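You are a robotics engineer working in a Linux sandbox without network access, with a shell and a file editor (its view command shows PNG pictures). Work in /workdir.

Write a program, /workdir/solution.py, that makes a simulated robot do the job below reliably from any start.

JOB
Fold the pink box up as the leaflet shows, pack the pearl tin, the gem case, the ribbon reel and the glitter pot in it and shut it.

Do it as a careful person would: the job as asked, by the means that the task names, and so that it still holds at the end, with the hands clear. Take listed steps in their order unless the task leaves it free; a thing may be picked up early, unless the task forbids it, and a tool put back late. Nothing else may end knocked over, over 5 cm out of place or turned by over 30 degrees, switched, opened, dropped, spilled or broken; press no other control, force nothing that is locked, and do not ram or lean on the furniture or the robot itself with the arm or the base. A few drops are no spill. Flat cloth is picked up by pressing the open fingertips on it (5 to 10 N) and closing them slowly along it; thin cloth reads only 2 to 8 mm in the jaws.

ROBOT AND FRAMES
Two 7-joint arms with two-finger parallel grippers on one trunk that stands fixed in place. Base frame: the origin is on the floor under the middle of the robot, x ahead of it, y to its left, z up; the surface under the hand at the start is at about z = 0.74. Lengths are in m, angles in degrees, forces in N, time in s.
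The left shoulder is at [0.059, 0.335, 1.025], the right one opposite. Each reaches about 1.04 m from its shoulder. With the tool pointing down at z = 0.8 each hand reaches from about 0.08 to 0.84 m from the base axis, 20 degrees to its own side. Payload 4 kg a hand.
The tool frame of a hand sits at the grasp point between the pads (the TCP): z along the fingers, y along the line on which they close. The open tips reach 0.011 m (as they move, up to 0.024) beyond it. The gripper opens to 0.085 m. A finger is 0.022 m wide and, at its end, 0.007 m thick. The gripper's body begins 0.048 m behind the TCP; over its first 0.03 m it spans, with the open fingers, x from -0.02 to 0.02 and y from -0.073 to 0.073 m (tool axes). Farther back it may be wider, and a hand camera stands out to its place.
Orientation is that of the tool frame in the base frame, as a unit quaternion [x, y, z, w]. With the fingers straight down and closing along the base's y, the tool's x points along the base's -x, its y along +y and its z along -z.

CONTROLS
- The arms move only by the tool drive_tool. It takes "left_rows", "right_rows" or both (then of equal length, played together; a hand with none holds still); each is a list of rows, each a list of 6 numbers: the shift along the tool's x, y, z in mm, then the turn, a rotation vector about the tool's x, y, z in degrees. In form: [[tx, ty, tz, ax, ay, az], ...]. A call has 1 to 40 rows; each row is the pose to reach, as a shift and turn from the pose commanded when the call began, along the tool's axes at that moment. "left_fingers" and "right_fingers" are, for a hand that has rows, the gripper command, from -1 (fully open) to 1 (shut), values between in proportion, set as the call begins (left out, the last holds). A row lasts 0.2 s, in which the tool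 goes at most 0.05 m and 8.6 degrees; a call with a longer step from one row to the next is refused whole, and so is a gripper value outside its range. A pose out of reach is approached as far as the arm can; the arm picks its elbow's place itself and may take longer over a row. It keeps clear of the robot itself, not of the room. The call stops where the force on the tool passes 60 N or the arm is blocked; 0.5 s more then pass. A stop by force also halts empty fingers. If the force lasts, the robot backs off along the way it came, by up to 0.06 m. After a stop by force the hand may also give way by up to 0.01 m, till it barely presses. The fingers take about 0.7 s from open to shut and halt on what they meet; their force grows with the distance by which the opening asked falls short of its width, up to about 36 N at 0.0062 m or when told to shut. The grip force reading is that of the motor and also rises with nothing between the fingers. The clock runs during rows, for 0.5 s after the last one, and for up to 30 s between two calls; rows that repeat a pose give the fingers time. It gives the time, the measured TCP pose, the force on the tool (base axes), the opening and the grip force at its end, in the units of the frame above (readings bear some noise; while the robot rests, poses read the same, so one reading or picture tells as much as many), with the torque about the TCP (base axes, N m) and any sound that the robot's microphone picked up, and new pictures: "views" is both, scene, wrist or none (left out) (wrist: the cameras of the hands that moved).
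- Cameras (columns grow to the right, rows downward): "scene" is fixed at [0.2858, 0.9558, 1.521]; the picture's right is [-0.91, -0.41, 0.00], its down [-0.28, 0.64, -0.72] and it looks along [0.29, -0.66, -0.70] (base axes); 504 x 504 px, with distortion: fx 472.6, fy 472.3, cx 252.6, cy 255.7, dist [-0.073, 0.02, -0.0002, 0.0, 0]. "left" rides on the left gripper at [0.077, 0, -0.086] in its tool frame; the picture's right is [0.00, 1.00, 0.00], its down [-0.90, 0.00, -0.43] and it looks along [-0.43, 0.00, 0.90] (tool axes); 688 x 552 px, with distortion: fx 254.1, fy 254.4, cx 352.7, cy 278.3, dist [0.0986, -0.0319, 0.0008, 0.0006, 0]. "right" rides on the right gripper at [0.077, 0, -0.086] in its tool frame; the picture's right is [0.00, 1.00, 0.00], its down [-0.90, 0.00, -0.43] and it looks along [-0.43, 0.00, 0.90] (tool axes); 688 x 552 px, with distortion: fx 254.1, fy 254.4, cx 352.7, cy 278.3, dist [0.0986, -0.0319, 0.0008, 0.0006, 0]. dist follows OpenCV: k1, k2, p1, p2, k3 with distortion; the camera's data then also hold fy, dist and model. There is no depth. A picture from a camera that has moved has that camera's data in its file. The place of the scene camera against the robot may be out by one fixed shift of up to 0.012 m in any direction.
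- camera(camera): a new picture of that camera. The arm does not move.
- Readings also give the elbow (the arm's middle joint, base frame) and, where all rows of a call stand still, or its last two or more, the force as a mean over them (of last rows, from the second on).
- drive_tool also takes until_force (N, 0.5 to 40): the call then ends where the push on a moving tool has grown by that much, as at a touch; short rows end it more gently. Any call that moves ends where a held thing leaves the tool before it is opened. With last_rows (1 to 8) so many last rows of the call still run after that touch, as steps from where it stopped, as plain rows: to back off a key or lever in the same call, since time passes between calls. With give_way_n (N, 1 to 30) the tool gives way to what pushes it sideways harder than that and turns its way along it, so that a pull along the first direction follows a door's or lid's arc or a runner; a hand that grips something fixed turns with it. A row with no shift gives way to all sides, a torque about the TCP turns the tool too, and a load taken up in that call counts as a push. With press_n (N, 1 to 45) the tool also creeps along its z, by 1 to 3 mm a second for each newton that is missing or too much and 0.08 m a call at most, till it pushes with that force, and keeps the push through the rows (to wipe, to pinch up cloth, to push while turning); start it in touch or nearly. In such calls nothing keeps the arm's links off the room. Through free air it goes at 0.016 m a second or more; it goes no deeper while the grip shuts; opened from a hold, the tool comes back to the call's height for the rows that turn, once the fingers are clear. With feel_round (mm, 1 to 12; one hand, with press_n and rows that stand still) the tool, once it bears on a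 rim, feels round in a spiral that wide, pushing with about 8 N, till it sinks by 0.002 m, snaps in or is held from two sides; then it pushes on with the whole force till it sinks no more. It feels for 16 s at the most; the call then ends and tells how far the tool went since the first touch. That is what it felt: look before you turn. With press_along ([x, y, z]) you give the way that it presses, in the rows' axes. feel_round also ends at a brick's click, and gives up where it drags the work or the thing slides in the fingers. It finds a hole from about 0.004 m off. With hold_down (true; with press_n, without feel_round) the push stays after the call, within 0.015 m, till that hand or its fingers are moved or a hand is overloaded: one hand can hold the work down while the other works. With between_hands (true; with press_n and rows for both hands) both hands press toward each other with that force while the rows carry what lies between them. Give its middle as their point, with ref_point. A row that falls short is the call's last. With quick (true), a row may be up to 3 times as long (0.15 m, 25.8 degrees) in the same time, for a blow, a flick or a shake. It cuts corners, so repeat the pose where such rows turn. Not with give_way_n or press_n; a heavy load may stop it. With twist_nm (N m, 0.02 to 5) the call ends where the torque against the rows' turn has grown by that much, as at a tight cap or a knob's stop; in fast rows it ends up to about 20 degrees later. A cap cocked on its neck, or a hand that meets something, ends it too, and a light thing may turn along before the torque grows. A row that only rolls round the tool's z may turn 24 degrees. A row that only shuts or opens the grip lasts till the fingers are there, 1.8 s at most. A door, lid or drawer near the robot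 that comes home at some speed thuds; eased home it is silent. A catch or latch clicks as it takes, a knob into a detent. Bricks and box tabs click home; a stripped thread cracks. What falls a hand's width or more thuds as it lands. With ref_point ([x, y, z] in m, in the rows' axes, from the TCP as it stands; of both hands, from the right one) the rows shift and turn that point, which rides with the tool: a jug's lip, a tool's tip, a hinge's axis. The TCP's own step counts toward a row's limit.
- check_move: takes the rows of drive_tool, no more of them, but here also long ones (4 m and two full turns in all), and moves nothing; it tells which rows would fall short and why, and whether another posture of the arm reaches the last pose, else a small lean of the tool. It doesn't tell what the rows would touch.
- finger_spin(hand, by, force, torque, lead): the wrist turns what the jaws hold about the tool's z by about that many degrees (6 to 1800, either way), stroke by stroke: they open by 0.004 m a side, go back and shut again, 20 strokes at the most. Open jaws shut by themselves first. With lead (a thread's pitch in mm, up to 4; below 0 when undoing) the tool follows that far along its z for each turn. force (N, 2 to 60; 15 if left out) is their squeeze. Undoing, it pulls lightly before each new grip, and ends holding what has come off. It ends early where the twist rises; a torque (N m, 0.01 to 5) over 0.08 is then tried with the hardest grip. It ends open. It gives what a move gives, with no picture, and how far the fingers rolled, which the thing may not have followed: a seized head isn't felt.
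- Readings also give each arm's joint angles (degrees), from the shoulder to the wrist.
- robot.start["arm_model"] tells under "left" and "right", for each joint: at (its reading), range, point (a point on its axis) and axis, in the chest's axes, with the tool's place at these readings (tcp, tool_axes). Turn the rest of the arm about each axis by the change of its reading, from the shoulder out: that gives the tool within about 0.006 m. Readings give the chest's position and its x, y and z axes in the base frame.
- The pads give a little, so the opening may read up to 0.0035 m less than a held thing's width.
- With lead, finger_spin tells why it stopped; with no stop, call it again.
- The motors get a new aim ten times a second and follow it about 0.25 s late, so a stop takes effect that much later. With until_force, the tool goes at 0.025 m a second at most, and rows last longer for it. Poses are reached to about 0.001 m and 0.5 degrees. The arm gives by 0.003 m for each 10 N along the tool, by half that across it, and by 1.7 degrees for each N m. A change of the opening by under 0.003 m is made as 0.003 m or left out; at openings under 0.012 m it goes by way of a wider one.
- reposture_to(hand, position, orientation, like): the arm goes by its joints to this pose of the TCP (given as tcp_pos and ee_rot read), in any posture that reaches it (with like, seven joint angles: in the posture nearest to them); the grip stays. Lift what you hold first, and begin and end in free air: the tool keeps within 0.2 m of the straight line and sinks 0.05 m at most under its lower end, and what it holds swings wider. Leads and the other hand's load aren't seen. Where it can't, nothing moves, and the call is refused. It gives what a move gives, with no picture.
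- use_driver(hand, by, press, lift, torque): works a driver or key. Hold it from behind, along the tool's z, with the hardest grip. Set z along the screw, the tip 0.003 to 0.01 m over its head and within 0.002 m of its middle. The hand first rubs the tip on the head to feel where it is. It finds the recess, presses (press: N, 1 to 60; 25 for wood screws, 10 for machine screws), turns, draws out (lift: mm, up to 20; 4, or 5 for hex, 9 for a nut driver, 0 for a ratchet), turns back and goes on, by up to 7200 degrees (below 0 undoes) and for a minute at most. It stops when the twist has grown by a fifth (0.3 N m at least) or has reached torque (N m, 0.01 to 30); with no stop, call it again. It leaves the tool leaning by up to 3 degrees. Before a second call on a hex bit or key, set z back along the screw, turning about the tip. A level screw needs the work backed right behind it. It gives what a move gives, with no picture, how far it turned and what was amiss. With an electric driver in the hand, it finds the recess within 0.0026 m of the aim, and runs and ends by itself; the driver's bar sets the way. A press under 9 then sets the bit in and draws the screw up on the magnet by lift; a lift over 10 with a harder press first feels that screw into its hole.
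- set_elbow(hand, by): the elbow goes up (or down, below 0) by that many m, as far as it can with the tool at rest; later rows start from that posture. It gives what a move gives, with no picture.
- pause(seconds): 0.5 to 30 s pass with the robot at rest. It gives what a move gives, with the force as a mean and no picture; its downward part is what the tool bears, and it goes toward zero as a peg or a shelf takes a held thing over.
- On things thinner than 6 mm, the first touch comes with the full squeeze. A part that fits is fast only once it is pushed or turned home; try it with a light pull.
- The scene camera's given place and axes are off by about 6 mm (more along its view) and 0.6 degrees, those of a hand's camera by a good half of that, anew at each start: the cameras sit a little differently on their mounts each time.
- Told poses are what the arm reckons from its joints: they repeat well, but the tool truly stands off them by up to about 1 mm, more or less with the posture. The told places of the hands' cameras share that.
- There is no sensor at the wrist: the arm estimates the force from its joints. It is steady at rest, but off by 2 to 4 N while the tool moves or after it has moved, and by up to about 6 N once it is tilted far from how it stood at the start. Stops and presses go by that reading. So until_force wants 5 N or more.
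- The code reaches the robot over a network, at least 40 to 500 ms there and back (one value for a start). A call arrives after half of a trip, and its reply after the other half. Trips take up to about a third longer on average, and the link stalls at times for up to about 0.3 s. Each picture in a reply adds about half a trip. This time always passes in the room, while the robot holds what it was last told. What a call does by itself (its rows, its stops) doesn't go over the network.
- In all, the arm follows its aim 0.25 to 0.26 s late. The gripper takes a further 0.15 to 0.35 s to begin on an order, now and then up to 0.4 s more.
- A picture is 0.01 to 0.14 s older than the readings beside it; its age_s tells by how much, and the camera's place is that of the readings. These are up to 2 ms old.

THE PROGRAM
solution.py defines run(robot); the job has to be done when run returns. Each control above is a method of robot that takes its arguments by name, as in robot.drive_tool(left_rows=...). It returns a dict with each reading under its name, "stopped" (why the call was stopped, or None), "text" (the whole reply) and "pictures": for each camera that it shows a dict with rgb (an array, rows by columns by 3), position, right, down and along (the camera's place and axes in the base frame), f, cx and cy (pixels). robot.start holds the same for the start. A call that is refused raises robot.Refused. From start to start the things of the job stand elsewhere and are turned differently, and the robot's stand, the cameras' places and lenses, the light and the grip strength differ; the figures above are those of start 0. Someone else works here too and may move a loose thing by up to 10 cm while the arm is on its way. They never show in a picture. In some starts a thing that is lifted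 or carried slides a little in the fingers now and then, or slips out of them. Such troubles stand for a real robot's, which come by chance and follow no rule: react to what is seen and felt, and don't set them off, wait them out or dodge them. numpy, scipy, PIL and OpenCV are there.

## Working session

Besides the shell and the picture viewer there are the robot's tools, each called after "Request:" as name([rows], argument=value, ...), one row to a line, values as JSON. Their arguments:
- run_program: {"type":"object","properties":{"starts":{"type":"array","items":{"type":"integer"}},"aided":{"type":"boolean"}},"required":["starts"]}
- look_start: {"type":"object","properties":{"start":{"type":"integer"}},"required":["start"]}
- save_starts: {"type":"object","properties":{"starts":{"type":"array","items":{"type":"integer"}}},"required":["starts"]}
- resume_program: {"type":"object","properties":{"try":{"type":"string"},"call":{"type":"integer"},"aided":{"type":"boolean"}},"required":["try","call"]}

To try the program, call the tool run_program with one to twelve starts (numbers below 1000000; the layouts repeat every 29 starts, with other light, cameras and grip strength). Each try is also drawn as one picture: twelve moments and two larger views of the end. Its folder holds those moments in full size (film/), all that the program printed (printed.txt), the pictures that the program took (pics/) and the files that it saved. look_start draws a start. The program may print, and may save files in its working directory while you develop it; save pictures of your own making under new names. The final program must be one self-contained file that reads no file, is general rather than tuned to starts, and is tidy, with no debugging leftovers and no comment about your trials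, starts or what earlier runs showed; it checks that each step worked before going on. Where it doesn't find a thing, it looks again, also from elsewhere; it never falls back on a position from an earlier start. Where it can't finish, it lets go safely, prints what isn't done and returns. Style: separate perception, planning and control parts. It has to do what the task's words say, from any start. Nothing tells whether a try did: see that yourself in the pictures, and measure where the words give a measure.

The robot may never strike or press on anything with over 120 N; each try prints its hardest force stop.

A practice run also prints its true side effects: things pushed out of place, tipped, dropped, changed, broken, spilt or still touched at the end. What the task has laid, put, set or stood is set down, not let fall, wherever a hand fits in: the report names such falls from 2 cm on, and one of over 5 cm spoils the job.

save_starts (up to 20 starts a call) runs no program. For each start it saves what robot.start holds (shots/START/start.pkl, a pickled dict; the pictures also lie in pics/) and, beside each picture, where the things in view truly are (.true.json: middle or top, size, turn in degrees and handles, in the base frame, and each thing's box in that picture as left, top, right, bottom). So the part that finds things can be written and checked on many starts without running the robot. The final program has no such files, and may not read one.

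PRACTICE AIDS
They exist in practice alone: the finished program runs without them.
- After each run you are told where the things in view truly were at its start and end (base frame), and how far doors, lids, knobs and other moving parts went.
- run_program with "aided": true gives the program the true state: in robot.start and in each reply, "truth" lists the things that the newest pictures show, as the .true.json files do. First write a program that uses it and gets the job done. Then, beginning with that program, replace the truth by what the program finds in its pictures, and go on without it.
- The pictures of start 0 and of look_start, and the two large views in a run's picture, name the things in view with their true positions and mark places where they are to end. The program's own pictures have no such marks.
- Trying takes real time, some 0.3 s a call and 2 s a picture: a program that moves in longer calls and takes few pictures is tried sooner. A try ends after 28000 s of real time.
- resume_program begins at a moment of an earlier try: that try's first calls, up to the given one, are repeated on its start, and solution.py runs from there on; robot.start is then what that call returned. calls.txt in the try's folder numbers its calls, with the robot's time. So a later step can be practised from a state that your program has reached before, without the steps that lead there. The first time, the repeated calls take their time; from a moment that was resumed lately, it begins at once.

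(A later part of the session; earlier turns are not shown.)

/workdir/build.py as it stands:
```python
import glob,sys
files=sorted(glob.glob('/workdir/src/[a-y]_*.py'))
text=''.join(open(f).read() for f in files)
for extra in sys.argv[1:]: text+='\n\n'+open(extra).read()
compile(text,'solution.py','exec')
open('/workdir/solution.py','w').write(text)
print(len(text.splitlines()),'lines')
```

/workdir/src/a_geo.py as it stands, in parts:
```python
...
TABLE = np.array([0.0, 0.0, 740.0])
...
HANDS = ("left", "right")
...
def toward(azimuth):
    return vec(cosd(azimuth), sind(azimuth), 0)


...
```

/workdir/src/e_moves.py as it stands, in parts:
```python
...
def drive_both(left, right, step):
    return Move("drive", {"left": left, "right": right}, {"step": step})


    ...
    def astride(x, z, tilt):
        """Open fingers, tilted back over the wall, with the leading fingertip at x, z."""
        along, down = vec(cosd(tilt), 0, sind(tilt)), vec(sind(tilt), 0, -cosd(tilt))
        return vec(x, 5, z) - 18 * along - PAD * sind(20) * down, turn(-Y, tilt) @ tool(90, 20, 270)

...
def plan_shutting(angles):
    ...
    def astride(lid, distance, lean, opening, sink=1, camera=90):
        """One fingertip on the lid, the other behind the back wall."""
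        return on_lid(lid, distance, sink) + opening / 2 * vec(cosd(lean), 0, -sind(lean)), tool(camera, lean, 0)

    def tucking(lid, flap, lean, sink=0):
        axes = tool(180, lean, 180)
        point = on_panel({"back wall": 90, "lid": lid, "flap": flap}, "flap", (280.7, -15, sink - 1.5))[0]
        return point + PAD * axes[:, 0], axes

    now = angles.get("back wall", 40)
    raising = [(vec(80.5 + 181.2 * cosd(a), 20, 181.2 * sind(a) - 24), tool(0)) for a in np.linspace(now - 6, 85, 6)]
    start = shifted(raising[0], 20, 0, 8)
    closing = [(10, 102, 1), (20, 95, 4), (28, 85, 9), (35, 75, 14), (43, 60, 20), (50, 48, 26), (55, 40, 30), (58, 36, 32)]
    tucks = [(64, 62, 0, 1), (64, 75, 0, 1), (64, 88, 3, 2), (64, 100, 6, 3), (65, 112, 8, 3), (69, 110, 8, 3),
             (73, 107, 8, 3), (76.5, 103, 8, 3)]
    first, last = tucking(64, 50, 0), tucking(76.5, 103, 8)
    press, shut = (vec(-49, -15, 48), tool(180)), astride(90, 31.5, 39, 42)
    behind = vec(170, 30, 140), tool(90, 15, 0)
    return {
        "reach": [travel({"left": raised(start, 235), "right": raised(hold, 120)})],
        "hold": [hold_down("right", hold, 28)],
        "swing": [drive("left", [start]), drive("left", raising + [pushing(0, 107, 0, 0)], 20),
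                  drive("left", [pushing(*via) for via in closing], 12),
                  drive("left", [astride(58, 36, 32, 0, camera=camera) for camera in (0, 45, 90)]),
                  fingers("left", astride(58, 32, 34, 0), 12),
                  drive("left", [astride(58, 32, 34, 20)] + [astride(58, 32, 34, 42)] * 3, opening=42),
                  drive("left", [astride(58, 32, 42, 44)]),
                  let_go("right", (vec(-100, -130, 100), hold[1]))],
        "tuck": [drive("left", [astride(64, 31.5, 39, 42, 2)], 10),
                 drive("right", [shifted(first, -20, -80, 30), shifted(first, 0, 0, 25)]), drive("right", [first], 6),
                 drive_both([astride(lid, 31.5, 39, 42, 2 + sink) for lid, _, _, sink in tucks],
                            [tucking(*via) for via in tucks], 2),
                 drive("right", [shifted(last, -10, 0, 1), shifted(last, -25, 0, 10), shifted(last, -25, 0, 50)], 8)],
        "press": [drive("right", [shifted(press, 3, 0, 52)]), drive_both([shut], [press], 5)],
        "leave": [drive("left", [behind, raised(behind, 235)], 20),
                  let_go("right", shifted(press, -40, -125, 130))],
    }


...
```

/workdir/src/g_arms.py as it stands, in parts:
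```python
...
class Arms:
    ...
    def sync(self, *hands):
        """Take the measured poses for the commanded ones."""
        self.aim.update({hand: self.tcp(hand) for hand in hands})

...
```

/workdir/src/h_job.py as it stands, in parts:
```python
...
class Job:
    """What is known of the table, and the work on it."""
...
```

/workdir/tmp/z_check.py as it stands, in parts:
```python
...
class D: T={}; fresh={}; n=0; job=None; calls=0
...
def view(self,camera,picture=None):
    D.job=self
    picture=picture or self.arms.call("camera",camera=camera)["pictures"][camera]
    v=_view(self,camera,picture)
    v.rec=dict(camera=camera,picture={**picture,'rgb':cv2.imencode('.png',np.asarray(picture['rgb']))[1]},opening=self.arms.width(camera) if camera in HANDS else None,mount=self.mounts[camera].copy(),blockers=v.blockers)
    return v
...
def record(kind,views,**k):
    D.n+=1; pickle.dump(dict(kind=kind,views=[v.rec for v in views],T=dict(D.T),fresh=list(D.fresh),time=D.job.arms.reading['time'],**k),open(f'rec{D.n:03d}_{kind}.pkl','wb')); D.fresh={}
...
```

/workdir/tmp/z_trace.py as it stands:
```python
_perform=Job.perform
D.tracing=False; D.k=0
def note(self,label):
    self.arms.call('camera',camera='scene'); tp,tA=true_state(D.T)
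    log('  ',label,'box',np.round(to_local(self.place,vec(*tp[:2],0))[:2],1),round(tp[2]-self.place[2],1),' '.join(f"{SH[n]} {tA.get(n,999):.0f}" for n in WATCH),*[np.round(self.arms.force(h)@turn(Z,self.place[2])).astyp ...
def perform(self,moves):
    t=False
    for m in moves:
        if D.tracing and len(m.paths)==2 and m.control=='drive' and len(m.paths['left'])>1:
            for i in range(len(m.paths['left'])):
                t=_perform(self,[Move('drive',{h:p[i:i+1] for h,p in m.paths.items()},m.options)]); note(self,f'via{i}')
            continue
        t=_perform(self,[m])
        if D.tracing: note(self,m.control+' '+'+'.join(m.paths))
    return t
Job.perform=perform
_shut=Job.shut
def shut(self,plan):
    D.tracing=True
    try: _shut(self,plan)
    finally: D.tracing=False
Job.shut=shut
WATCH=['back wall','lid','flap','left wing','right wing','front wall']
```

Request:
resume_program(try="065_start75", call=446, aided=true)

```text
start 75: the program ran to its end; ended at 948 s after 67 calls; force stops 0; side effects: none; picture: runs/066_start75/film.png
truly, at the start (base frame, m): pink box middle [0.4, 0.144, 0.741], turned -87.0 degrees; pearl tin middle [0.395, -0.078, 0.754], turned -89.0 degrees; pink box inside top [0.402, 0.144, 0.743], turned -87.0 degrees; gem case middle [0.397, -0.162, 0.754], turned -89.0 degrees; ribbon reel middle [0.311, -0.079, 0.754], turned -89.0 degrees; glitter pot middle [0.313, -0.163, 0.754], turned -89.0 degrees; pink box back wall middle [0.495, 0.149, 0.741], turned to -0.0 degrees (shut 90.0, open 0.0); pink box left back ear middle [0.489, 0.259, 0.741], turned to 0.0 degrees (shut 90.0, open 0.0); pink box lid middle [0.586, 0.154, 0.741], turned to 0.0 degrees (shut 90.0, open 0.0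); pink box left lid wing middle [0.583, 0.254, 0.741], turned to 0.0 degrees (shut 90.0, open 0.0); pink box left side middle [0.394, 0.254, 0.741], turned to 0.0 degrees (shut 90.0, open 0.0); supplies tray middle [0.354, -0.12, 0.745], turned -89.0 degrees; pink box right back ear middle [0.501, 0.038, 0.741], turned to 0.0 degrees (shut 90.0, open 0.0); pink box right lid wing middle [0.594, 0.054, 0.741], turned to 0.0 degrees (shut 90.0, open 0.0); pink box lid flap middle [0.672, 0.158, 0.741], turned to 0.0 degrees (shut 90.0, open 0.0); pink box right side middle [0.406, 0.033, 0.741], turned to 0.0 degrees (shut 90.0, open 0.0)
truly, at the end (base frame, m): pink box right lid wing middle [0.411, 0.087, 0.77], turned to 100.3 degrees (shut 90.0, open 0.0); pink box left lid wing middle [0.397, 0.244, 0.77], turned to 100.3 degrees (shut 90.0, open 0.0); pink box right side middle [0.407, 0.08, 0.766], turned to 91.6 degrees (shut 90.0, open 0.0); pink box left side middle [0.391, 0.252, 0.766], turned to 89.5 degrees (shut 90.0, open 0.0); pink box lid middle [0.406, 0.166, 0.787], turned to 94.2 degrees (shut 90.0, open 0.0); pink box back wall middle [0.471, 0.172, 0.766], turned to 87.5 degrees (shut 90.0, open 0.0); pink box wall top middle [0.331, 0.159, 0.79], turned to 80.8 degrees (shut 90.0, open 0.0); pink box lid flap middle [0.339, 0.16, 0.766], turned to 85.5 degrees (shut 90.0, open 0.0); pink box inner wall middle [0.335, 0.16, 0.767], turned to 98.2 degrees (shut 90.0, open 0.0); pink box front wall middle [0.328, 0.159, 0.766], turned to 89.5 degrees (shut 90.0, open 0.0); supplies tray middle [0.354, -0.12, 0.745], turned -89.0 degrees
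truly, parts that move: pink box back wall turns from 90 (shut) to 0 (open) degrees: -0 at the start, -0.4 to 90.9 on the way, 87.5 at the end; pink box left back ear turns from 90 (shut) to 0 (open) degrees: 0 at the start, -27.9 to 169.9 on the way, 89.5 at the end; pink box lid turns from 90 (shut) to 0 (open) degrees: 0 at the start, -0.9 to 94.2 on the way, 94.2 at the end; pink box left lid wing turns from 90 (shut) to 0 (open) degrees: 0 at the start, 0 to 172 on the way, 100.3 at the end; pink box left side turns from 90 (shut) to 0 (open) degrees: 0 at the start, 0 to 146.7 on the way, 89.5 at the end; pink box right back ear turns from 90 (shut) to 0 (open) degrees: 0 at the start, -27.9 to 170.4 on the way, 89.8 at the end; pink box right lid wing turns from 90 (shut) to 0 (open) degrees: 0 at the start, 0 to 172 on the way, 100.3 at the end; pink box lid flap turns from 90 (shut) to 0 (open) degrees: 0 at the start, 0 to 99.7 on the way, 85.5 at the end
```

```bash
cd /workdir; cat runs/066_start75/log.txt; grep -n "drive_tool\|pause" runs/065_start75/calls.txt | sed -n '/^44[0-9]/,$p' | cut -c1-220 | head -40
```

```text
883s    travel left+right box [ 0.8 -0. ] -0.2 BW 40 LID -0 FLAP 48 LW 101 RW 101 FW 90 [-1  0  1] [0 1 0]
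887s    hold_down right box [ 0.8 -0. ] -0.2 BW 40 LID -0 FLAP 48 LW 101 RW 101 FW 90 [-1 -1  2] [-5 -5 25]
888s    drive left box [ 0.8 -0. ] -0.2 BW 40 LID -0 FLAP 48 LW 101 RW 101 FW 90 [ 0 -1  1] [-6 -6 28]
892s    drive left box [0.8 1. ] -0.2 BW 40 LID 6 FLAP 48 LW 101 RW 101 FW 90 [ 1 -1  1] [-4 -5 26]
895s    drive left box [0.8 1. ] 0.1 BW 91 LID 57 FLAP 48 LW 101 RW 101 FW 90 [ 0 -1  6] [-4 -6 26]
898s    drive left box [-0.1  2. ] 0.8 BW 91 LID 58 FLAP 48 LW 101 RW 101 FW 90 [ 0 -1  3] [-5 -7 29]
900s    drive left box [-0.1  2. ] 0.8 BW 91 LID 56 FLAP 48 LW 101 RW 101 FW 90 [0 0 4] [-4 -6 28]
901s    drive left box [-0.1  3. ] 0.8 BW 91 LID 57 FLAP 48 LW 101 RW 101 FW 90 [ 1 -1  4] [-4 -6 28]
902s    drive left box [-0.1  3. ] 0.8 BW 91 LID 55 FLAP 48 LW 101 RW 101 FW 90 [ 0 -3  4] [-4 -6 27]
904s    let_go right box [-0.1  3. ] 0.8 BW 91 LID 56 FLAP 48 LW 101 RW 101 FW 90 [ 0 -2  5] [0 1 0]
905s    drive left box [-0.1  3. ] 0.8 BW 91 LID 63 FLAP 48 LW 101 RW 101 FW 90 [ 1 -3  4] [0 1 0]
908s    drive right box [-0.1  3. ] 0.8 BW 91 LID 63 FLAP 48 LW 101 RW 101 FW 90 [ 1 -3  4] [ 0 -2  0]
909s    drive right box [-0.1  3. ] 0.8 BW 91 LID 64 FLAP 48 LW 101 RW 101 FW 90 [ 1 -3  3] [-1 -1  2]
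911s    via0 box [-0.1  3. ] 0.8 BW 91 LID 66 FLAP 55 LW 101 RW 101 FW 90 [ 1 -1  3] [ 0 -1  1]
912s    via1 box [0.9 2. ] 0.8 BW 89 LID 70 FLAP 60 LW 101 RW 101 FW 90 [ 1 -2  2] [-2  0  2]
914s    via2 box [1.9 1.9] 1.3 BW 86 LID 75 FLAP 63 LW 101 RW 101 FW 90 [ 3 -3  2] [-4  1  1]
915s    via3 box [1.9 2.9] 1.3 BW 86 LID 75 FLAP 82 LW 101 RW 101 FW 90 [ 5 -1  3] [-5 -1  1]
916s    via4 box [1.9 2.9] 1.3 BW 86 LID 76 FLAP 99 LW 101 RW 101 FW 90 [ 5 -1  4] [-7  0  2]
918s    via5 box [1.9 2.9] 1.3 BW 86 LID 79 FLAP 98 LW 101 RW 101 FW 90 [ 5 -1  4] [-4  0  2]
920s    via6 box [1.9 2.9] 1.3 BW 86 LID 82 FLAP 96 LW 101 RW 101 FW 90 [ 5 -1  4] [-5 -1  3]
922s    via7 box [1.9 2.9] 1.3 BW 87 LID 85 FLAP 92 LW 101 RW 101 FW 90 [5 0 3] [-4 -1  3]
924s    drive right box [-1.1  2.1] 1.9 BW 87 LID 85 FLAP 92 LW 101 RW 101 FW 90 [ 1 -2  3] [ 1  0 -1]
925s    drive right box [-1.1  2.1] 1.9 BW 87 LID 85 FLAP 92 LW 101 RW 101 FW 90 [ 1 -1  2] [-1  1 -1]
928s    drive left+right box [-1.1  2.1] 1.9 BW 88 LID 94 FLAP 86 LW 101 RW 100 FW 90 [ 0 -1  1] [0 0 3]
931s    drive left box [-1.1  2.1] 1.9 BW 88 LID 94 FLAP 86 LW 100 RW 100 FW 90 [ 0 -1  0] [1 0 2]
934s    let_go right box [-1.1  2.1] 1.9 BW 88 LID 94 FLAP 86 LW 100 RW 100 FW 90 [ 0 -1  0] [1 1 0]
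948s 2 look [399 165   5] err [-0.2  0.1  0.3] q0.72 BW 87/88 LID 94/94 FLAP 86/86 
440:440 863.6 s drive_tool
441:441 864.8 s drive_tool
444:444 870.0 s drive_tool
447:447 873.9 s drive_tool
448:448 876.7 s drive_tool
450:450 882.6 s drive_tool
453:453 884.5 s drive_tool
454:454 885.8 s drive_tool
455:455 887.4 s drive_tool
456:456 890.6 s drive_tool
457:457 893.9 s drive_tool
458:458 897.1 s drive_tool
459:459 898.4 s drive_tool
460:460 899.8 s drive_tool
461:461 900.6 s drive_tool
462:462 901.5 s drive_tool
463:463 902.7 s drive_tool
464:464 903.4 s drive_tool
465:465 905.9 s drive_tool
466:466 907.5 s drive_tool
467:467 914.9 s drive_tool
468:468 917.4 s drive_tool
469:469 918.5 s drive_tool
470:470 921.3 s drive_tool
471:471 923.3 s drive_tool
472:472 926.3 s drive_tool
473:473 928.5 s drive_tool
474:474 930.5 s drive_tool
475:475 933.1 s drive_tool
477:477 939.4 s drive_tool
480:480 947.8 s drive_tool
481:481 948.9 s drive_tool
483:483 951.8 s drive_tool
484:484 953.1 s drive_tool
485:485 954.9 s drive_tool
487:487 956.6 s drive_tool
488:488 957.6 s drive_tool
489:489 958.4 s drive_tool
490:490 961.1 s drive_tool
491:491 962.3 s drive_tool
```

```bash
cd /workdir; python3 - <<'EOF'
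s=open('src/e_moves.py').read()
old=s[s.index("    tucks = [(64, 62"):s.index("    first, last = tucking")]
new='''    tucks = [(64, 62, 0, 1), (64, 75, 0, 2), (64, 88, 3, 3), (64, 100, 6, 4), (65, 112, 8, 4), (69, 110, 8, 4),
             (73, 107, 8, 4), (76.5, 103, 8, 4)]
    bearing_on = [astride(via[0], 31.5, 39, 42, sink) for via, sink in zip(tucks, (1, 0, 0, 0, 0, 2, 4, 5))]
'''
s=s.replace(old,new)
s=s.replace('''drive_both([astride(lid, 31.5, 39, 42, 2 + sink) for lid, _, _, sink in tucks],
                            [tucking(*via) for via in tucks], 2),''','''drive_both(bearing_on, [tucking(*via) for via in tucks], 2),''')
open('src/e_moves.py','w').write(s)
EOF
cat > tmp/z_pert.py <<'EOF'
_shut2=Job.shut
def shut(self,plan):
    self.place=self.place+PERT[0]*toward(self.place[2]); TABLE[2]+=PERT[1]; self.arms.sync(*HANDS)
    try: _shut2(self,plan)
    finally: TABLE[2]-=PERT[1]; self.arms.sync(*HANDS)
Job.shut=shut
_note=note
def note(self,label):
    if label.startswith('via') or 'right' in label and D.k>7: _note(self,label)
    D.k+=1
    if label=='drive right' and D.k>15: self.view('right'); D.n+=1; record('tuck',[self.view('right')],place=self.place,angles=dict(self.angles))
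EOF
echo 'PERT=(-3,-1.5)' > tmp/z_p.py; python3 build.py tmp/z_check.py tmp/z_trace.py tmp/z_pert.py tmp/z_p.py tmp/z_res.py
```

```text
1824 lines
```

Request:
resume_program(try="065_start75", call=446, aided=true)

```text
start 75: the program crashed; ended at 883 s after 6 calls; force stops 0; side effects: none; picture: runs/067_start75/film.png
truly, at the start (base frame, m): pink box middle [0.4, 0.144, 0.741], turned -87.0 degrees; pearl tin middle [0.395, -0.078, 0.754], turned -89.0 degrees; pink box inside top [0.402, 0.144, 0.743], turned -87.0 degrees; gem case middle [0.397, -0.162, 0.754], turned -89.0 degrees; ribbon reel middle [0.311, -0.079, 0.754], turned -89.0 degrees; glitter pot middle [0.313, -0.163, 0.754], turned -89.0 degrees; pink box back wall middle [0.495, 0.149, 0.741], turned to -0.0 degrees (shut 90.0, open 0.0); pink box left back ear middle [0.489, 0.259, 0.741], turned to 0.0 degrees (shut 90.0, open 0.0); pink box lid middle [0.586, 0.154, 0.741], turned to 0.0 degrees (shut 90.0, open 0.0); pink box left lid wing middle [0.583, 0.254, 0.741], turned to 0.0 degrees (shut 90.0, open 0.0); pink box left side middle [0.394, 0.254, 0.741], turned to 0.0 degrees (shut 90.0, open 0.0); supplies tray middle [0.354, -0.12, 0.745], turned -89.0 degrees; pink box right back ear middle [0.501, 0.038, 0.741], turned to 0.0 degrees (shut 90.0, open 0.0); pink box right lid wing middle [0.594, 0.054, 0.741], turned to 0.0 degrees (shut 90.0, open 0.0); pink box lid flap middle [0.672, 0.158, 0.741], turned to 0.0 degrees (shut 90.0, open 0.0); pink box right side middle [0.406, 0.033, 0.741], turned to 0.0 degrees (shut 90.0, open 0.0)
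truly, at the end (base frame, m): pink box middle [0.401, 0.163, 0.741], turned -87.0 degrees; pearl tin middle [0.428, 0.196, 0.753], turned -89.0 degrees; pink box inside top [0.403, 0.163, 0.743], turned -87.0 degrees; gem case middle [0.43, 0.127, 0.753], turned -177.0 degrees; ribbon reel middle [0.369, 0.194, 0.753], turned -89.0 degrees; glitter pot middle [0.371, 0.124, 0.753], turned -96.0 degrees; pink box right side middle [0.405, 0.076, 0.766], turned to 90.1 degrees (shut 90.0, open 0.0); pink box right front ear middle [0.335, 0.102, 0.765], turned to 89.6 degrees (shut 90.0, open 0.0); pink box lid flap middle [0.612, 0.173, 0.877], turned to 48.0 degrees (shut 90.0, open 0.0); pink box wall top middle [0.333, 0.159, 0.79], turned to 81.2 degrees (shut 90.0, open 0.0); pink box inner wall middle [0.336, 0.159, 0.767], turned to 97.8 degrees (shut 90.0, open 0.0); pink box front wall middle [0.329, 0.159, 0.766], turned to 89.5 degrees (shut 90.0, open 0.0); pink box right back ear middle [0.467, 0.106, 0.765], turned to 101.0 degrees (shut 90.0, open 0.0); pink box right lid wing middle [0.555, 0.092, 0.83], turned to 101.2 degrees (shut 90.0, open 0.0); pink box left lid wing middle [0.548, 0.248, 0.83], turned to 101.3 degrees (shut 90.0, open 0.0); pink box back wall middle [0.491, 0.167, 0.757], turned to 40.1 degrees (shut 90.0, open 0.0)
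truly, parts that move: pink box back wall turns from 90 (shut) to 0 (open) degrees: -0 at the start, -0 to 40.1 on the way, 40.1 at the end; pink box left back ear turns from 90 (shut) to 0 (open) degrees: 0 at the start, 0 to 100.5 on the way, 100.5 at the end; pink box lid turns from 90 (shut) to 0 (open) degrees: 0 at the start, -0.4 to 0 on the way, -0.4 at the end; pink box left lid wing turns from 90 (shut) to 0 (open) degrees: 0 at the start, 0 to 101.3 on the way, 101.3 at the end; pink box left side turns from 90 (shut) to 0 (open) degrees: 0 at the start, 0 to 89.2 on the way, 89.2 at the end; pink box right back ear turns from 90 (shut) to 0 (open) degrees: 0 at the start, 0 to 101 on the way, 101 at the end; pink box right lid wing turns from 90 (shut) to 0 (open) degrees: 0 at the start, 0 to 101.2 on the way, 101.2 at the end; pink box lid flap turns from 90 (shut) to 0 (open) degrees: 0 at the start, 0 to 48 on the way, 48 at the end
Traceback (most recent call last):
  File "solution.py", line 1824, in run
    job.shut(steps[i].plan(job.angles)); job.look({n:u for n,(u,_) in steps[i].leaves.items()})
    ~~~~~~~~^^^^^^^^^^^^^^^^^^^^^^^^^^^
  File "solution.py", line 1804, in shut
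    try: _shut2(self,plan)
         ~~~~~~^^^^^^^^^^^
  File "solution.py", line 1795, in shut
    try: _shut(self,plan)
         ~~~~~^^^^^^^^^^^
  File "solution.py", line 1575, in shut
    self.take_hold(plan)
    ~~~~~~~~~~~~~~^^^^^^
  File "solution.py", line 1500, in take_hold
    self.glance(HANDS)
    ~~~~~~~~~~~^^^^^^^
  File "solution.py", line 1486, in glance
    raise Trouble("the box has been moved")
<run_path>.Trouble: the box has been moved
```

```bash
cd /workdir; cat runs/067_start75/log.txt
```

```text
882s 1 glance moved True [ 3.8  0.2 -0.2]
```

```bash
cd /workdir; echo 'Job.glance=lambda self,hands: None' >> tmp/z_pert.py; python3 build.py tmp/z_check.py tmp/z_trace.py tmp/z_pert.py tmp/z_p.py tmp/z_res.py
```

```text
1825 lines
```

Request:
resume_program(try="065_start75", call=446, aided=true)

```text
start 75: the program ran to its end; ended at 949 s after 58 calls; force stops 0; side effects: none; picture: runs/068_start75/film.png
truly, at the start (base frame, m): pink box middle [0.4, 0.144, 0.741], turned -87.0 degrees; pearl tin middle [0.395, -0.078, 0.754], turned -89.0 degrees; pink box inside top [0.402, 0.144, 0.743], turned -87.0 degrees; gem case middle [0.397, -0.162, 0.754], turned -89.0 degrees; ribbon reel middle [0.311, -0.079, 0.754], turned -89.0 degrees; glitter pot middle [0.313, -0.163, 0.754], turned -89.0 degrees; pink box back wall middle [0.495, 0.149, 0.741], turned to -0.0 degrees (shut 90.0, open 0.0); pink box left back ear middle [0.489, 0.259, 0.741], turned to 0.0 degrees (shut 90.0, open 0.0); pink box lid middle [0.586, 0.154, 0.741], turned to 0.0 degrees (shut 90.0, open 0.0); pink box left lid wing middle [0.583, 0.254, 0.741], turned to 0.0 degrees (shut 90.0, open 0.0); pink box left side middle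 [0.394, 0.254, 0.741], turned to 0.0 degrees (shut 90.0, open 0.0); supplies tray middle [0.354, -0.12, 0.745], turned -89.0 degrees; pink box right back ear middle [0.501, 0.038, 0.741], turned to 0.0 degrees (shut 90.0, open 0.0); pink box right lid wing middle [0.594, 0.054, 0.741], turned to 0.0 degrees (shut 90.0, open 0.0); pink box lid flap middle [0.672, 0.158, 0.741], turned to 0.0 degrees (shut 90.0, open 0.0); pink box right side middle [0.406, 0.033, 0.741], turned to 0.0 degrees (shut 90.0, open 0.0)
truly, at the end (base frame, m): pink box left lid wing middle [0.395, 0.245, 0.769], turned to 100.9 degrees (shut 90.0, open 0.0); pink box right lid wing middle [0.411, 0.089, 0.769], turned to 100.6 degrees (shut 90.0, open 0.0); pink box right side middle [0.407, 0.081, 0.766], turned to 91.6 degrees (shut 90.0, open 0.0); pink box left side middle [0.389, 0.253, 0.766], turned to 89.6 degrees (shut 90.0, open 0.0); pink box lid middle [0.405, 0.167, 0.787], turned to 94.5 degrees (shut 90.0, open 0.0); pink box back wall middle [0.47, 0.174, 0.766], turned to 87.6 degrees (shut 90.0, open 0.0); pink box wall top middle [0.33, 0.16, 0.79], turned to 80.9 degrees (shut 90.0, open 0.0); pink box lid flap middle [0.338, 0.161, 0.765], turned to 85.3 degrees (shut 90.0, open 0.0); pink box inner wall middle [0.334, 0.16, 0.767], turned to 98.1 degrees (shut 90.0, open 0.0); pink box front wall middle [0.327, 0.159, 0.766], turned to 89.5 degrees (shut 90.0, open 0.0); supplies tray middle [0.354, -0.12, 0.745], turned -89.0 degrees
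truly, parts that move: pink box back wall turns from 90 (shut) to 0 (open) degrees: -0 at the start, -0 to 90.9 on the way, 87.6 at the end; pink box left back ear turns from 90 (shut) to 0 (open) degrees: 0 at the start, 0 to 101.7 on the way, 90.2 at the end; pink box lid turns from 90 (shut) to 0 (open) degrees: 0 at the start, -0.4 to 94.5 on the way, 94.5 at the end; pink box left lid wing turns from 90 (shut) to 0 (open) degrees: 0 at the start, 0 to 101.3 on the way, 100.9 at the end; pink box left side turns from 90 (shut) to 0 (open) degrees: 0 at the start, 0 to 89.6 on the way, 89.6 at the end; pink box right back ear turns from 90 (shut) to 0 (open) degrees: 0 at the start, 0 to 101.7 on the way, 91.7 at the end; pink box right lid wing turns from 90 (shut) to 0 (open) degrees: 0 at the start, 0 to 101.2 on the way, 100.6 at the end; pink box lid flap turns from 90 (shut) to 0 (open) degrees: 0 at the start, 0 to 100.8 on the way, 85.3 at the end
```

```bash
cd /workdir; cat runs/068_start75/log.txt
```

```text
903s    let_go right box [1.  4.1] 1.9 BW 91 LID 57 FLAP 48 LW 101 RW 101 FW 90 [ 1 -1  4] [ 0  1 -1]
907s    drive right box [-0.   4.2] 1.9 BW 91 LID 65 FLAP 48 LW 101 RW 101 FW 90 [ 1 -3  4] [0 0 0]
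909s    drive right box [-0.   4.2] 1.9 BW 91 LID 65 FLAP 48 LW 101 RW 101 FW 90 [ 1 -3  4] [ 0 -1  1]
910s    via0 box [1.  4.1] 1.9 BW 91 LID 66 FLAP 55 LW 101 RW 101 FW 90 [ 0 -3  2] [-1  0  2]
912s    via1 box [3. 4.] 1.9 BW 87 LID 72 FLAP 58 LW 101 RW 101 FW 90 [ 0 -2  1] [-2  0  2]
913s    via2 box [4. 4.] 2.4 BW 86 LID 73 FLAP 72 LW 101 RW 101 FW 90 [ 2 -1  0] [-2  0  1]
914s    via3 box [4. 4.] 2.4 BW 85 LID 72 FLAP 88 LW 101 RW 101 FW 90 [ 2 -1  0] [-4 -1  1]
916s    via4 box [4. 4.] 2.4 BW 85 LID 73 FLAP 100 LW 101 RW 101 FW 90 [ 3 -1  1] [-5  0  1]
917s    via5 box [4. 4.] 2.4 BW 86 LID 76 FLAP 101 LW 101 RW 101 FW 90 [ 4 -2  4] [-3  1  2]
919s    via6 box [4. 4.] 2.4 BW 86 LID 80 FLAP 99 LW 101 RW 101 FW 90 [ 5 -1  5] [-4  0  1]
921s    via7 box [4. 4.] 2.4 BW 87 LID 82 FLAP 95 LW 101 RW 101 FW 90 [ 5 -1  7] [-2 -1  3]
923s    drive right box [2.  4.1] 2.7 BW 87 LID 83 FLAP 92 LW 101 RW 101 FW 90 [ 2 -2  8] [0 0 0]
925s    drive right box [2.  4.1] 2.7 BW 87 LID 83 FLAP 92 LW 101 RW 101 FW 90 [ 1 -1  7] [0 0 0]
928s    drive left+right box [1.  4.1] 2.7 BW 88 LID 94 FLAP 86 LW 101 RW 101 FW 90 [ 0 -2  2] [1 1 3]
935s    let_go right box [1.  4.1] 2.7 BW 88 LID 94 FLAP 85 LW 101 RW 101 FW 90 [ 0 -1  0] [0 1 0]
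949s 5 look [398 166   6] err [-0.2 -0.6  0.1] q0.73 BW 88/88 LID 94/94 FLAP 86/85 
```

```bash
cd /workdir; echo 'PERT=(3,1.5)' > tmp/z_p.py; python3 build.py tmp/z_check.py tmp/z_trace.py tmp/z_pert.py tmp/z_p.py tmp/z_res.py
```

```text
1825 lines
```

Request:
resume_program(try="065_start75", call=446, aided=true)

```text
start 75: the program ran to its end; ended at 947 s after 58 calls; force stops 0; side effects: none; picture: runs/069_start75/film.png
truly, at the start (base frame, m): pink box middle [0.4, 0.144, 0.741], turned -87.0 degrees; pearl tin middle [0.395, -0.078, 0.754], turned -89.0 degrees; pink box inside top [0.402, 0.144, 0.743], turned -87.0 degrees; gem case middle [0.397, -0.162, 0.754], turned -89.0 degrees; ribbon reel middle [0.311, -0.079, 0.754], turned -89.0 degrees; glitter pot middle [0.313, -0.163, 0.754], turned -89.0 degrees; pink box back wall middle [0.495, 0.149, 0.741], turned to -0.0 degrees (shut 90.0, open 0.0); pink box left back ear middle [0.489, 0.259, 0.741], turned to 0.0 degrees (shut 90.0, open 0.0); pink box lid middle [0.586, 0.154, 0.741], turned to 0.0 degrees (shut 90.0, open 0.0); pink box left lid wing middle [0.583, 0.254, 0.741], turned to 0.0 degrees (shut 90.0, open 0.0); pink box left side middle [0.394, 0.254, 0.741], turned to 0.0 degrees (shut 90.0, open 0.0); supplies tray middle [0.354, -0.12, 0.745], turned -89.0 degrees; pink box right back ear middle [0.501, 0.038, 0.741], turned to 0.0 degrees (shut 90.0, open 0.0); pink box right lid wing middle [0.594, 0.054, 0.741], turned to 0.0 degrees (shut 90.0, open 0.0); pink box lid flap middle [0.672, 0.158, 0.741], turned to 0.0 degrees (shut 90.0, open 0.0); pink box right side middle [0.406, 0.033, 0.741], turned to 0.0 degrees (shut 90.0,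 open 0.0)
truly, at the end (base frame, m): pink box right lid wing middle [0.413, 0.087, 0.77], turned to 100.9 degrees (shut 90.0, open 0.0); pink box left lid wing middle [0.401, 0.244, 0.77], turned to 100.8 degrees (shut 90.0, open 0.0); pink box right side middle [0.41, 0.079, 0.766], turned to 91.6 degrees (shut 90.0, open 0.0); pink box left side middle [0.396, 0.251, 0.766], turned to 89.4 degrees (shut 90.0, open 0.0); pink box lid middle [0.41, 0.165, 0.788], turned to 93.4 degrees (shut 90.0, open 0.0); pink box back wall middle [0.475, 0.171, 0.766], turned to 87.6 degrees (shut 90.0, open 0.0); pink box wall top middle [0.335, 0.16, 0.79], turned to 81.1 degrees (shut 90.0, open 0.0); pink box lid flap middle [0.343, 0.16, 0.768], turned to 86.4 degrees (shut 90.0, open 0.0); pink box inner wall middle [0.338, 0.16, 0.767], turned to 97.9 degrees (shut 90.0, open 0.0); pink box front wall middle [0.331, 0.159, 0.766], turned to 89.5 degrees (shut 90.0, open 0.0); supplies tray middle [0.354, -0.12, 0.745], turned -89.0 degrees
truly, parts that move: pink box back wall turns from 90 (shut) to 0 (open) degrees: -0 at the start, -0 to 90.9 on the way, 87.6 at the end; pink box left back ear turns from 90 (shut) to 0 (open) degrees: 0 at the start, 0 to 100.7 on the way, 91 at the end; pink box lid turns from 90 (shut) to 0 (open) degrees: 0 at the start, -0.4 to 93.4 on the way, 93.4 at the end; pink box left lid wing turns from 90 (shut) to 0 (open) degrees: 0 at the start, 0 to 101.3 on the way, 100.8 at the end; pink box left side turns from 90 (shut) to 0 (open) degrees: 0 at the start, 0 to 89.4 on the way, 89.4 at the end; pink box right back ear turns from 90 (shut) to 0 (open) degrees: 0 at the start, 0 to 101 on the way, 92.7 at the end; pink box right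 lid wing turns from 90 (shut) to 0 (open) degrees: 0 at the start, 0 to 101.2 on the way, 100.9 at the end; pink box lid flap turns from 90 (shut) to 0 (open) degrees: 0 at the start, 0 to 103.9 on the way, 86.4 at the end
```

```bash
cd /workdir; cat runs/069_start75/log.txt
```

```text
903s    let_go right box [-2.1  2. ] 0.6 BW 91 LID 52 FLAP 48 LW 101 RW 101 FW 90 [ 0 -1  4] [0 1 0]
906s    drive right box [-2.1  2. ] 0.6 BW 91 LID 58 FLAP 48 LW 101 RW 101 FW 90 [ 0 -2  4] [ 0 -1  0]
908s    drive right box [-2.1  2. ] 0.6 BW 91 LID 61 FLAP 59 LW 101 RW 101 FW 90 [ 0 -2  1] [0 0 2]
909s    via0 box [-1.1  1.9] 0.8 BW 89 LID 64 FLAP 66 LW 101 RW 101 FW 90 [ 0 -2  1] [-2 -1  2]
911s    via1 box [1.9 1.7] 0.8 BW 86 LID 68 FLAP 70 LW 101 RW 101 FW 90 [ 0 -2  1] [-1  0  3]
912s    via2 box [2.9 2.7] 0.8 BW 85 LID 69 FLAP 80 LW 101 RW 101 FW 90 [ 2 -2  1] [-3  1  1]
914s    via3 box [2.9 1.7] 0.8 BW 85 LID 69 FLAP 93 LW 101 RW 101 FW 90 [ 2 -2  2] [-4  1  1]
915s    via4 box [2.9 1.7] 0.8 BW 85 LID 69 FLAP 104 LW 101 RW 101 FW 90 [ 2 -2  1] [-4 -1  1]
917s    via5 box [2.9 1.7] 0.8 BW 86 LID 72 FLAP 103 LW 101 RW 101 FW 90 [ 1 -1  4] [-2  0  1]
918s    via6 box [2.9 1.7] 0.8 BW 87 LID 75 FLAP 102 LW 101 RW 101 FW 90 [ 2 -1  7] [-3  0  0]
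920s    via7 box [1.9 1.7] 0.8 BW 87 LID 79 FLAP 99 LW 101 RW 101 FW 90 [2 0 9] [-2  0  1]
923s    drive right box [1.9 1.7] 1.1 BW 87 LID 79 FLAP 93 LW 101 RW 101 FW 89 [2 0 8] [ 0 -1 -1]
924s    drive right box [0.9 1.8] 1.1 BW 87 LID 79 FLAP 93 LW 101 RW 101 FW 89 [ 2 -1  8] [1 0 0]
928s    drive left+right box [-0.1  1.8] 1.1 BW 88 LID 93 FLAP 87 LW 101 RW 101 FW 90 [-1  0  2] [0 0 3]
934s    let_go right box [-0.1  1.8] 1.1 BW 88 LID 93 FLAP 86 LW 101 RW 101 FW 90 [-1 -1  0] [0 1 0]
947s 5 look [403 165   5] err [-0.4  0.2  0.4] q0.81 BW 88/88 LID 93/93 FLAP 86/86 
```

```bash
cd /workdir; python3 build.py tmp/z_check.py
```

```text
1773 lines
```

Request:
run_program(starts=[118,121,123,125,130,142,143,144,134,140,137,119])

```text
start 118: the program ran to its end; ended at 903 s after 438 calls; force stops 0; side effects: none; picture: runs/070_start118/film.png
truly, at the start (base frame, m): pink box middle [0.565, 0.209, 0.742], turned -128.0 degrees; pearl tin middle [0.546, -0.024, 0.754], turned -68.0 degrees; pink box inside top [0.566, 0.208, 0.743], turned -128.0 degrees; gem case middle [0.578, -0.102, 0.754], turned -68.0 degrees; ribbon reel middle [0.468, -0.056, 0.754], turned -68.0 degrees; glitter pot middle [0.5, -0.134, 0.754], turned -68.0 degrees; pink box front wall middle [0.49, 0.268, 0.742], turned to -0.0 degrees (shut 90.0, open 0.0); pink box wall top middle [0.469, 0.285, 0.741], turned to 0.0 degrees (shut 90.0, open 0.0); pink box right front ear middle [0.42, 0.183, 0.742], turned to -0.0 degrees (shut 90.0, open 0.0); pink box inner wall middle [0.447, 0.302, 0.741], turned to 0.0 degrees (shut 90.0, open 0.0); pink box right side middle [0.496, 0.122, 0.742], turned to -0.0 degrees (shut 90.0, open 0.0); supplies tray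 middle [0.523, -0.079, 0.745], turned -68.0 degrees; pink box left front ear middle [0.557, 0.356, 0.742], turned to -0.0 degrees (shut 90.0, open 0.0); pink box left side middle [0.634, 0.295, 0.742], turned to -0.0 degrees (shut 90.0, open 0.0); pink box back wall middle [0.64, 0.149, 0.742], turned to 0.0 degrees (shut 90.0, open 0.0); pink box right back ear middle [0.571, 0.063, 0.741], turned to 0.0 degrees (shut 90.0, open 0.0)
truly, at the end (base frame, m): pink box right lid wing middle [0.423, 0.099, 0.77], turned to 100.8 degrees (shut 90.0, open 0.0); pink box left lid wing middle [0.42, 0.256, 0.77], turned to 100.0 degrees (shut 90.0, open 0.0); pink box right side middle [0.419, 0.092, 0.766], turned to 91.6 degrees (shut 90.0, open 0.0); pink box left side middle [0.415, 0.264, 0.766], turned to 89.5 degrees (shut 90.0, open 0.0); pink box lid middle [0.424, 0.178, 0.788], turned to 94.1 degrees (shut 90.0, open 0.0); pink box back wall middle [0.489, 0.179, 0.766], turned to 87.6 degrees (shut 90.0, open 0.0); pink box wall top middle [0.348, 0.176, 0.79], turned to 81.1 degrees (shut 90.0, open 0.0); pink box lid flap middle [0.357, 0.176, 0.766], turned to 85.6 degrees (shut 90.0, open 0.0); pink box inner wall middle [0.352, 0.176, 0.767], turned to 97.9 degrees (shut 90.0, open 0.0); pink box front wall middle [0.345, 0.176, 0.766], turned to 89.5 degrees (shut 90.0, open 0.0); supplies tray middle [0.523, -0.079, 0.745], turned -68.0 degrees
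truly, parts that move: pink box front wall turns from 90 (shut) to 0 (open) degrees: -0 at the start, -0 to 90.6 on the way, 89.5 at the end; pink box wall top turns from 90 (shut) to 0 (open) degrees: 0 at the start, 0 to 81.6 on the way, 81.1 at the end; pink box right front ear turns from 90 (shut) to 0 (open) degrees: -0 at the start, -21.8 to 148.6 on the way, 89.6 at the end; pink box inner wall turns from 90 (shut) to 0 (open) degrees: 0 at the start, 0 to 125.4 on the way, 97.9 at the end; pink box right side turns from 90 (shut) to 0 (open) degrees: -0 at the start, -0.1 to 143.9 on the way, 91.6 at the end; pink box left front ear turns from 90 (shut) to 0 (open) degrees: -0 at the start, -29.9 to 146.6 on the way, 89.6 at the end; pink box left side turns from 90 (shut) to 0 (open) degrees: -0 at the start, -0 to 147.2 on the way, 89.5 at the end; pink box back wall turns from 90 (shut) to 0 (open) degrees: 0 at the start, -0.7 to 90.9 on the way, 87.6 at the end

start 121: the program ran to its end; ended at 880 s after 438 calls; force stops 0; side effects: none; picture: runs/070_start121/film.png
truly, at the start (base frame, m): pink box middle [0.474, 0.222, 0.741], turned -122.0 degrees; pearl tin middle [0.392, -0.007, 0.754], turned -56.0 degrees; pink box inside top [0.475, 0.221, 0.743], turned -122.0 degrees; gem case middle [0.439, -0.077, 0.754], turned -56.0 degrees; ribbon reel middle [0.323, -0.055, 0.754], turned -56.0 degrees; glitter pot middle [0.37, -0.124, 0.754], turned -56.0 degrees; supplies tray middle [0.381, -0.066, 0.745], turned -56.0 degrees; pink box right side middle [0.414, 0.128, 0.741], turned to 0.0 degrees (shut 90.0, open 0.0); pink box right front ear middle [0.332, 0.181, 0.741], turned to -0.0 degrees (shut 90.0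, open 0.0); pink box front wall middle [0.393, 0.273, 0.741], turned to -0.0 degrees (shut 90.0, open 0.0); pink box right back ear middle [0.495, 0.078, 0.741], turned to 0.0 degrees (shut 90.0, open 0.0); pink box wall top middle [0.37, 0.288, 0.741], turned to -0.0 degrees (shut 90.0, open 0.0); pink box back wall middle [0.554, 0.171, 0.741], turned to -0.0 degrees (shut 90.0, open 0.0); pink box inner wall middle [0.347, 0.302, 0.741], turned to 0.0 degrees (shut 90.0, open 0.0); pink box right lid wing middle [0.58, 0.036, 0.741], turned to 0.0 degrees (shut 90.0, open 0.0); pink box left side middle [0.533, 0.315, 0.741], turned to 0.0 degrees (shut 90.0, open 0.0)
truly, at the end (base frame, m): pink box right lid wing middle [0.425, 0.113, 0.77], turned to 99.5 degrees (shut 90.0, open 0.0); pink box left lid wing middle [0.424, 0.271, 0.77], turned to 99.8 degrees (shut 90.0, open 0.0); pink box right side middle [0.421, 0.106, 0.766], turned to 91.6 degrees (shut 90.0, open 0.0); pink box left side middle [0.42, 0.278, 0.766], turned to 89.4 degrees (shut 90.0, open 0.0); pink box lid middle [0.427, 0.192, 0.788], turned to 93.4 degrees (shut 90.0, open 0.0); pink box back wall middle [0.493, 0.192, 0.766], turned to 87.7 degrees (shut 90.0, open 0.0); pink box wall top middle [0.352, 0.191, 0.79], turned to 81.0 degrees (shut 90.0, open 0.0); pink box lid flap middle [0.36, 0.191, 0.767], turned to 86.3 degrees (shut 90.0, open 0.0); pink box inner wall middle [0.356, 0.191, 0.767], turned to 98.1 degrees (shut 90.0, open 0.0); pink box front wall middle [0.348, 0.191, 0.766], turned to 89.5 degrees (shut 90.0, open 0.0); supplies tray middle [0.381, -0.066, 0.745], turned -56.0 degrees; box leaflet middle [0.775, 0.519, 0.873], turned -79.0 degrees
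truly, parts that move: pink box right side turns from 90 (shut) to 0 (open) degrees: 0 at the start, 0 to 144 on the way, 91.6 at the end; pink box right front ear turns from 90 (shut) to 0 (open) degrees: -0 at the start, -22.2 to 149.2 on the way, 89.6 at the end; pink box front wall turns from 90 (shut) to 0 (open) degrees: -0 at the start, -0.1 to 90.7 on the way, 89.5 at the end; pink box right back ear turns from 90 (shut) to 0 (open) degrees: 0 at the start, -22.2 to 171.8 on the way, 93 at the end; pink box wall top turns from 90 (shut) to 0 (open) degrees: -0 at the start, -0 to 82.5 on the way, 81 at the end; pink box back wall turns from 90 (shut) to 0 (open) degrees: -0 at the start, -0.9 to 90.9 on the way, 87.7 at the end; pink box inner wall turns from 90 (shut) to 0 (open) degrees: 0 at the start, 0 to 136 on the way, 98.1 at the end; pink box right lid wing turns from 90 (shut) to 0 (open) degrees: 0 at the start, 0 to 169.9 on the way, 99.5 at the end
crease the inner wall: the right fingers stand at 0 mm and do not hold what they should

start 123: the program ran to its end; ended at 988 s after 457 calls; force stops 0; side effects: none; picture: runs/070_start123/film.png
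truly, at the start (base frame, m): pink box middle [0.381, 0.155, 0.741], turned -78.0 degrees; pearl tin middle [0.496, -0.22, 0.754], turned 160.0 degrees; pink box inside top [0.383, 0.156, 0.743], turned -78.0 degrees; gem case middle [0.417, -0.191, 0.754], turned 160.0 degrees; ribbon reel middle [0.525, -0.141, 0.754], turned 160.0 degrees; glitter pot middle [0.446, -0.112, 0.754], turned 160.0 degrees; pink box back wall middle [0.475, 0.176, 0.741], turned to -0.0 degrees (shut 90.0, open 0.0); pink box lid middle [0.563, 0.195, 0.741], turned to 0.0 degrees (shut 90.0, open 0.0); pink box right lid wing middle [0.588, 0.098, 0.741], turned to 0.0 degrees (shut 90.0, open 0.0); pink box right back ear middle [0.498, 0.068, 0.741], turned to 0.0 degrees (shut 90.0, open 0.0); pink box left lid wing middle [0.545, 0.294, 0.741], turned to 0.0 degrees (shut 90.0, open 0.0); pink box left back ear middle [0.451, 0.284, 0.741], turned to 0.0 degrees (shut 90.0, open 0.0); supplies tray middle [0.471, -0.166, 0.745], turned 160.0 degrees; pink box lid flap middle [0.647, 0.214, 0.741], turned to 0.0 degrees (shut 90.0, open 0.0); pink box right side middle [0.405, 0.047, 0.741], turned to 0.0 degrees (shut 90.0, open 0.0); pink box left side middle [0.358, 0.263, 0.741], turned to 0.0 degrees (shut 90.0, open 0.0)
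truly, at the end (base frame, m): pink box right lid wing middle [0.418, 0.125, 0.771], turned to 100.7 degrees (shut 90.0, open 0.0); pink box left lid wing middle [0.421, 0.282, 0.771], turned to 100.8 degrees (shut 90.0, open 0.0); pink box right side middle [0.414, 0.118, 0.766], turned to 91.6 degrees (shut 90.0, open 0.0); pink box left side middle [0.417, 0.29, 0.766], turned to 89.4 degrees (shut 90.0, open 0.0); pink box lid middle [0.422, 0.204, 0.788], turned to 93.3 degrees (shut 90.0, open 0.0); pink box back wall middle [0.488, 0.202, 0.766], turned to 87.6 degrees (shut 90.0, open 0.0); pink box wall top middle [0.347, 0.205, 0.79], turned to 89.4 degrees (shut 90.0, open 0.0); pink box lid flap middle [0.355, 0.205, 0.768], turned to 86.3 degrees (shut 90.0, open 0.0); pink box inner wall middle [0.351, 0.205, 0.766], turned to 89.8 degrees (shut 90.0, open 0.0); pink box front wall middle [0.344, 0.205, 0.766], turned to 89.4 degrees (shut 90.0, open 0.0); box leaflet middle [0.631, 0.567, 0.873], turned -99.0 degrees; supplies tray middle [0.471, -0.166, 0.745], turned 160.0 degrees
truly, parts that move: pink box back wall turns from 90 (shut) to 0 (open) degrees: -0 at the start, -0.6 to 90.9 on the way, 87.6 at the end; pink box lid turns from 90 (shut) to 0 (open) degrees: 0 at the start, -0.4 to 93.3 on the way, 93.3 at the end; pink box right lid wing turns from 90 (shut) to 0 (open) degrees: 0 at the start, 0 to 172 on the way, 100.7 at the end; pink box right back ear turns from 90 (shut) to 0 (open) degrees: 0 at the start, -33.7 to 170.1 on the way, 92.5 at the end; pink box left lid wing turns from 90 (shut) to 0 (open) degrees: 0 at the start, 0 to 172 on the way, 100.8 at the end; pink box left back ear turns from 90 (shut) to 0 (open) degrees: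 0 at the start, -34.9 to 170.7 on the way, 90.8 at the end; pink box lid flap turns from 90 (shut) to 0 (open) degrees: 0 at the start, 0 to 98.7 on the way, 86.3 at the end; pink box right side turns from 90 (shut) to 0 (open) degrees: 0 at the start, 0 to 148 on the way, 91.6 at the end

start 125: the program ran to its end; ended at 951 s after 418 calls; force stops 0; side effects: none; picture: runs/070_start125/film.png
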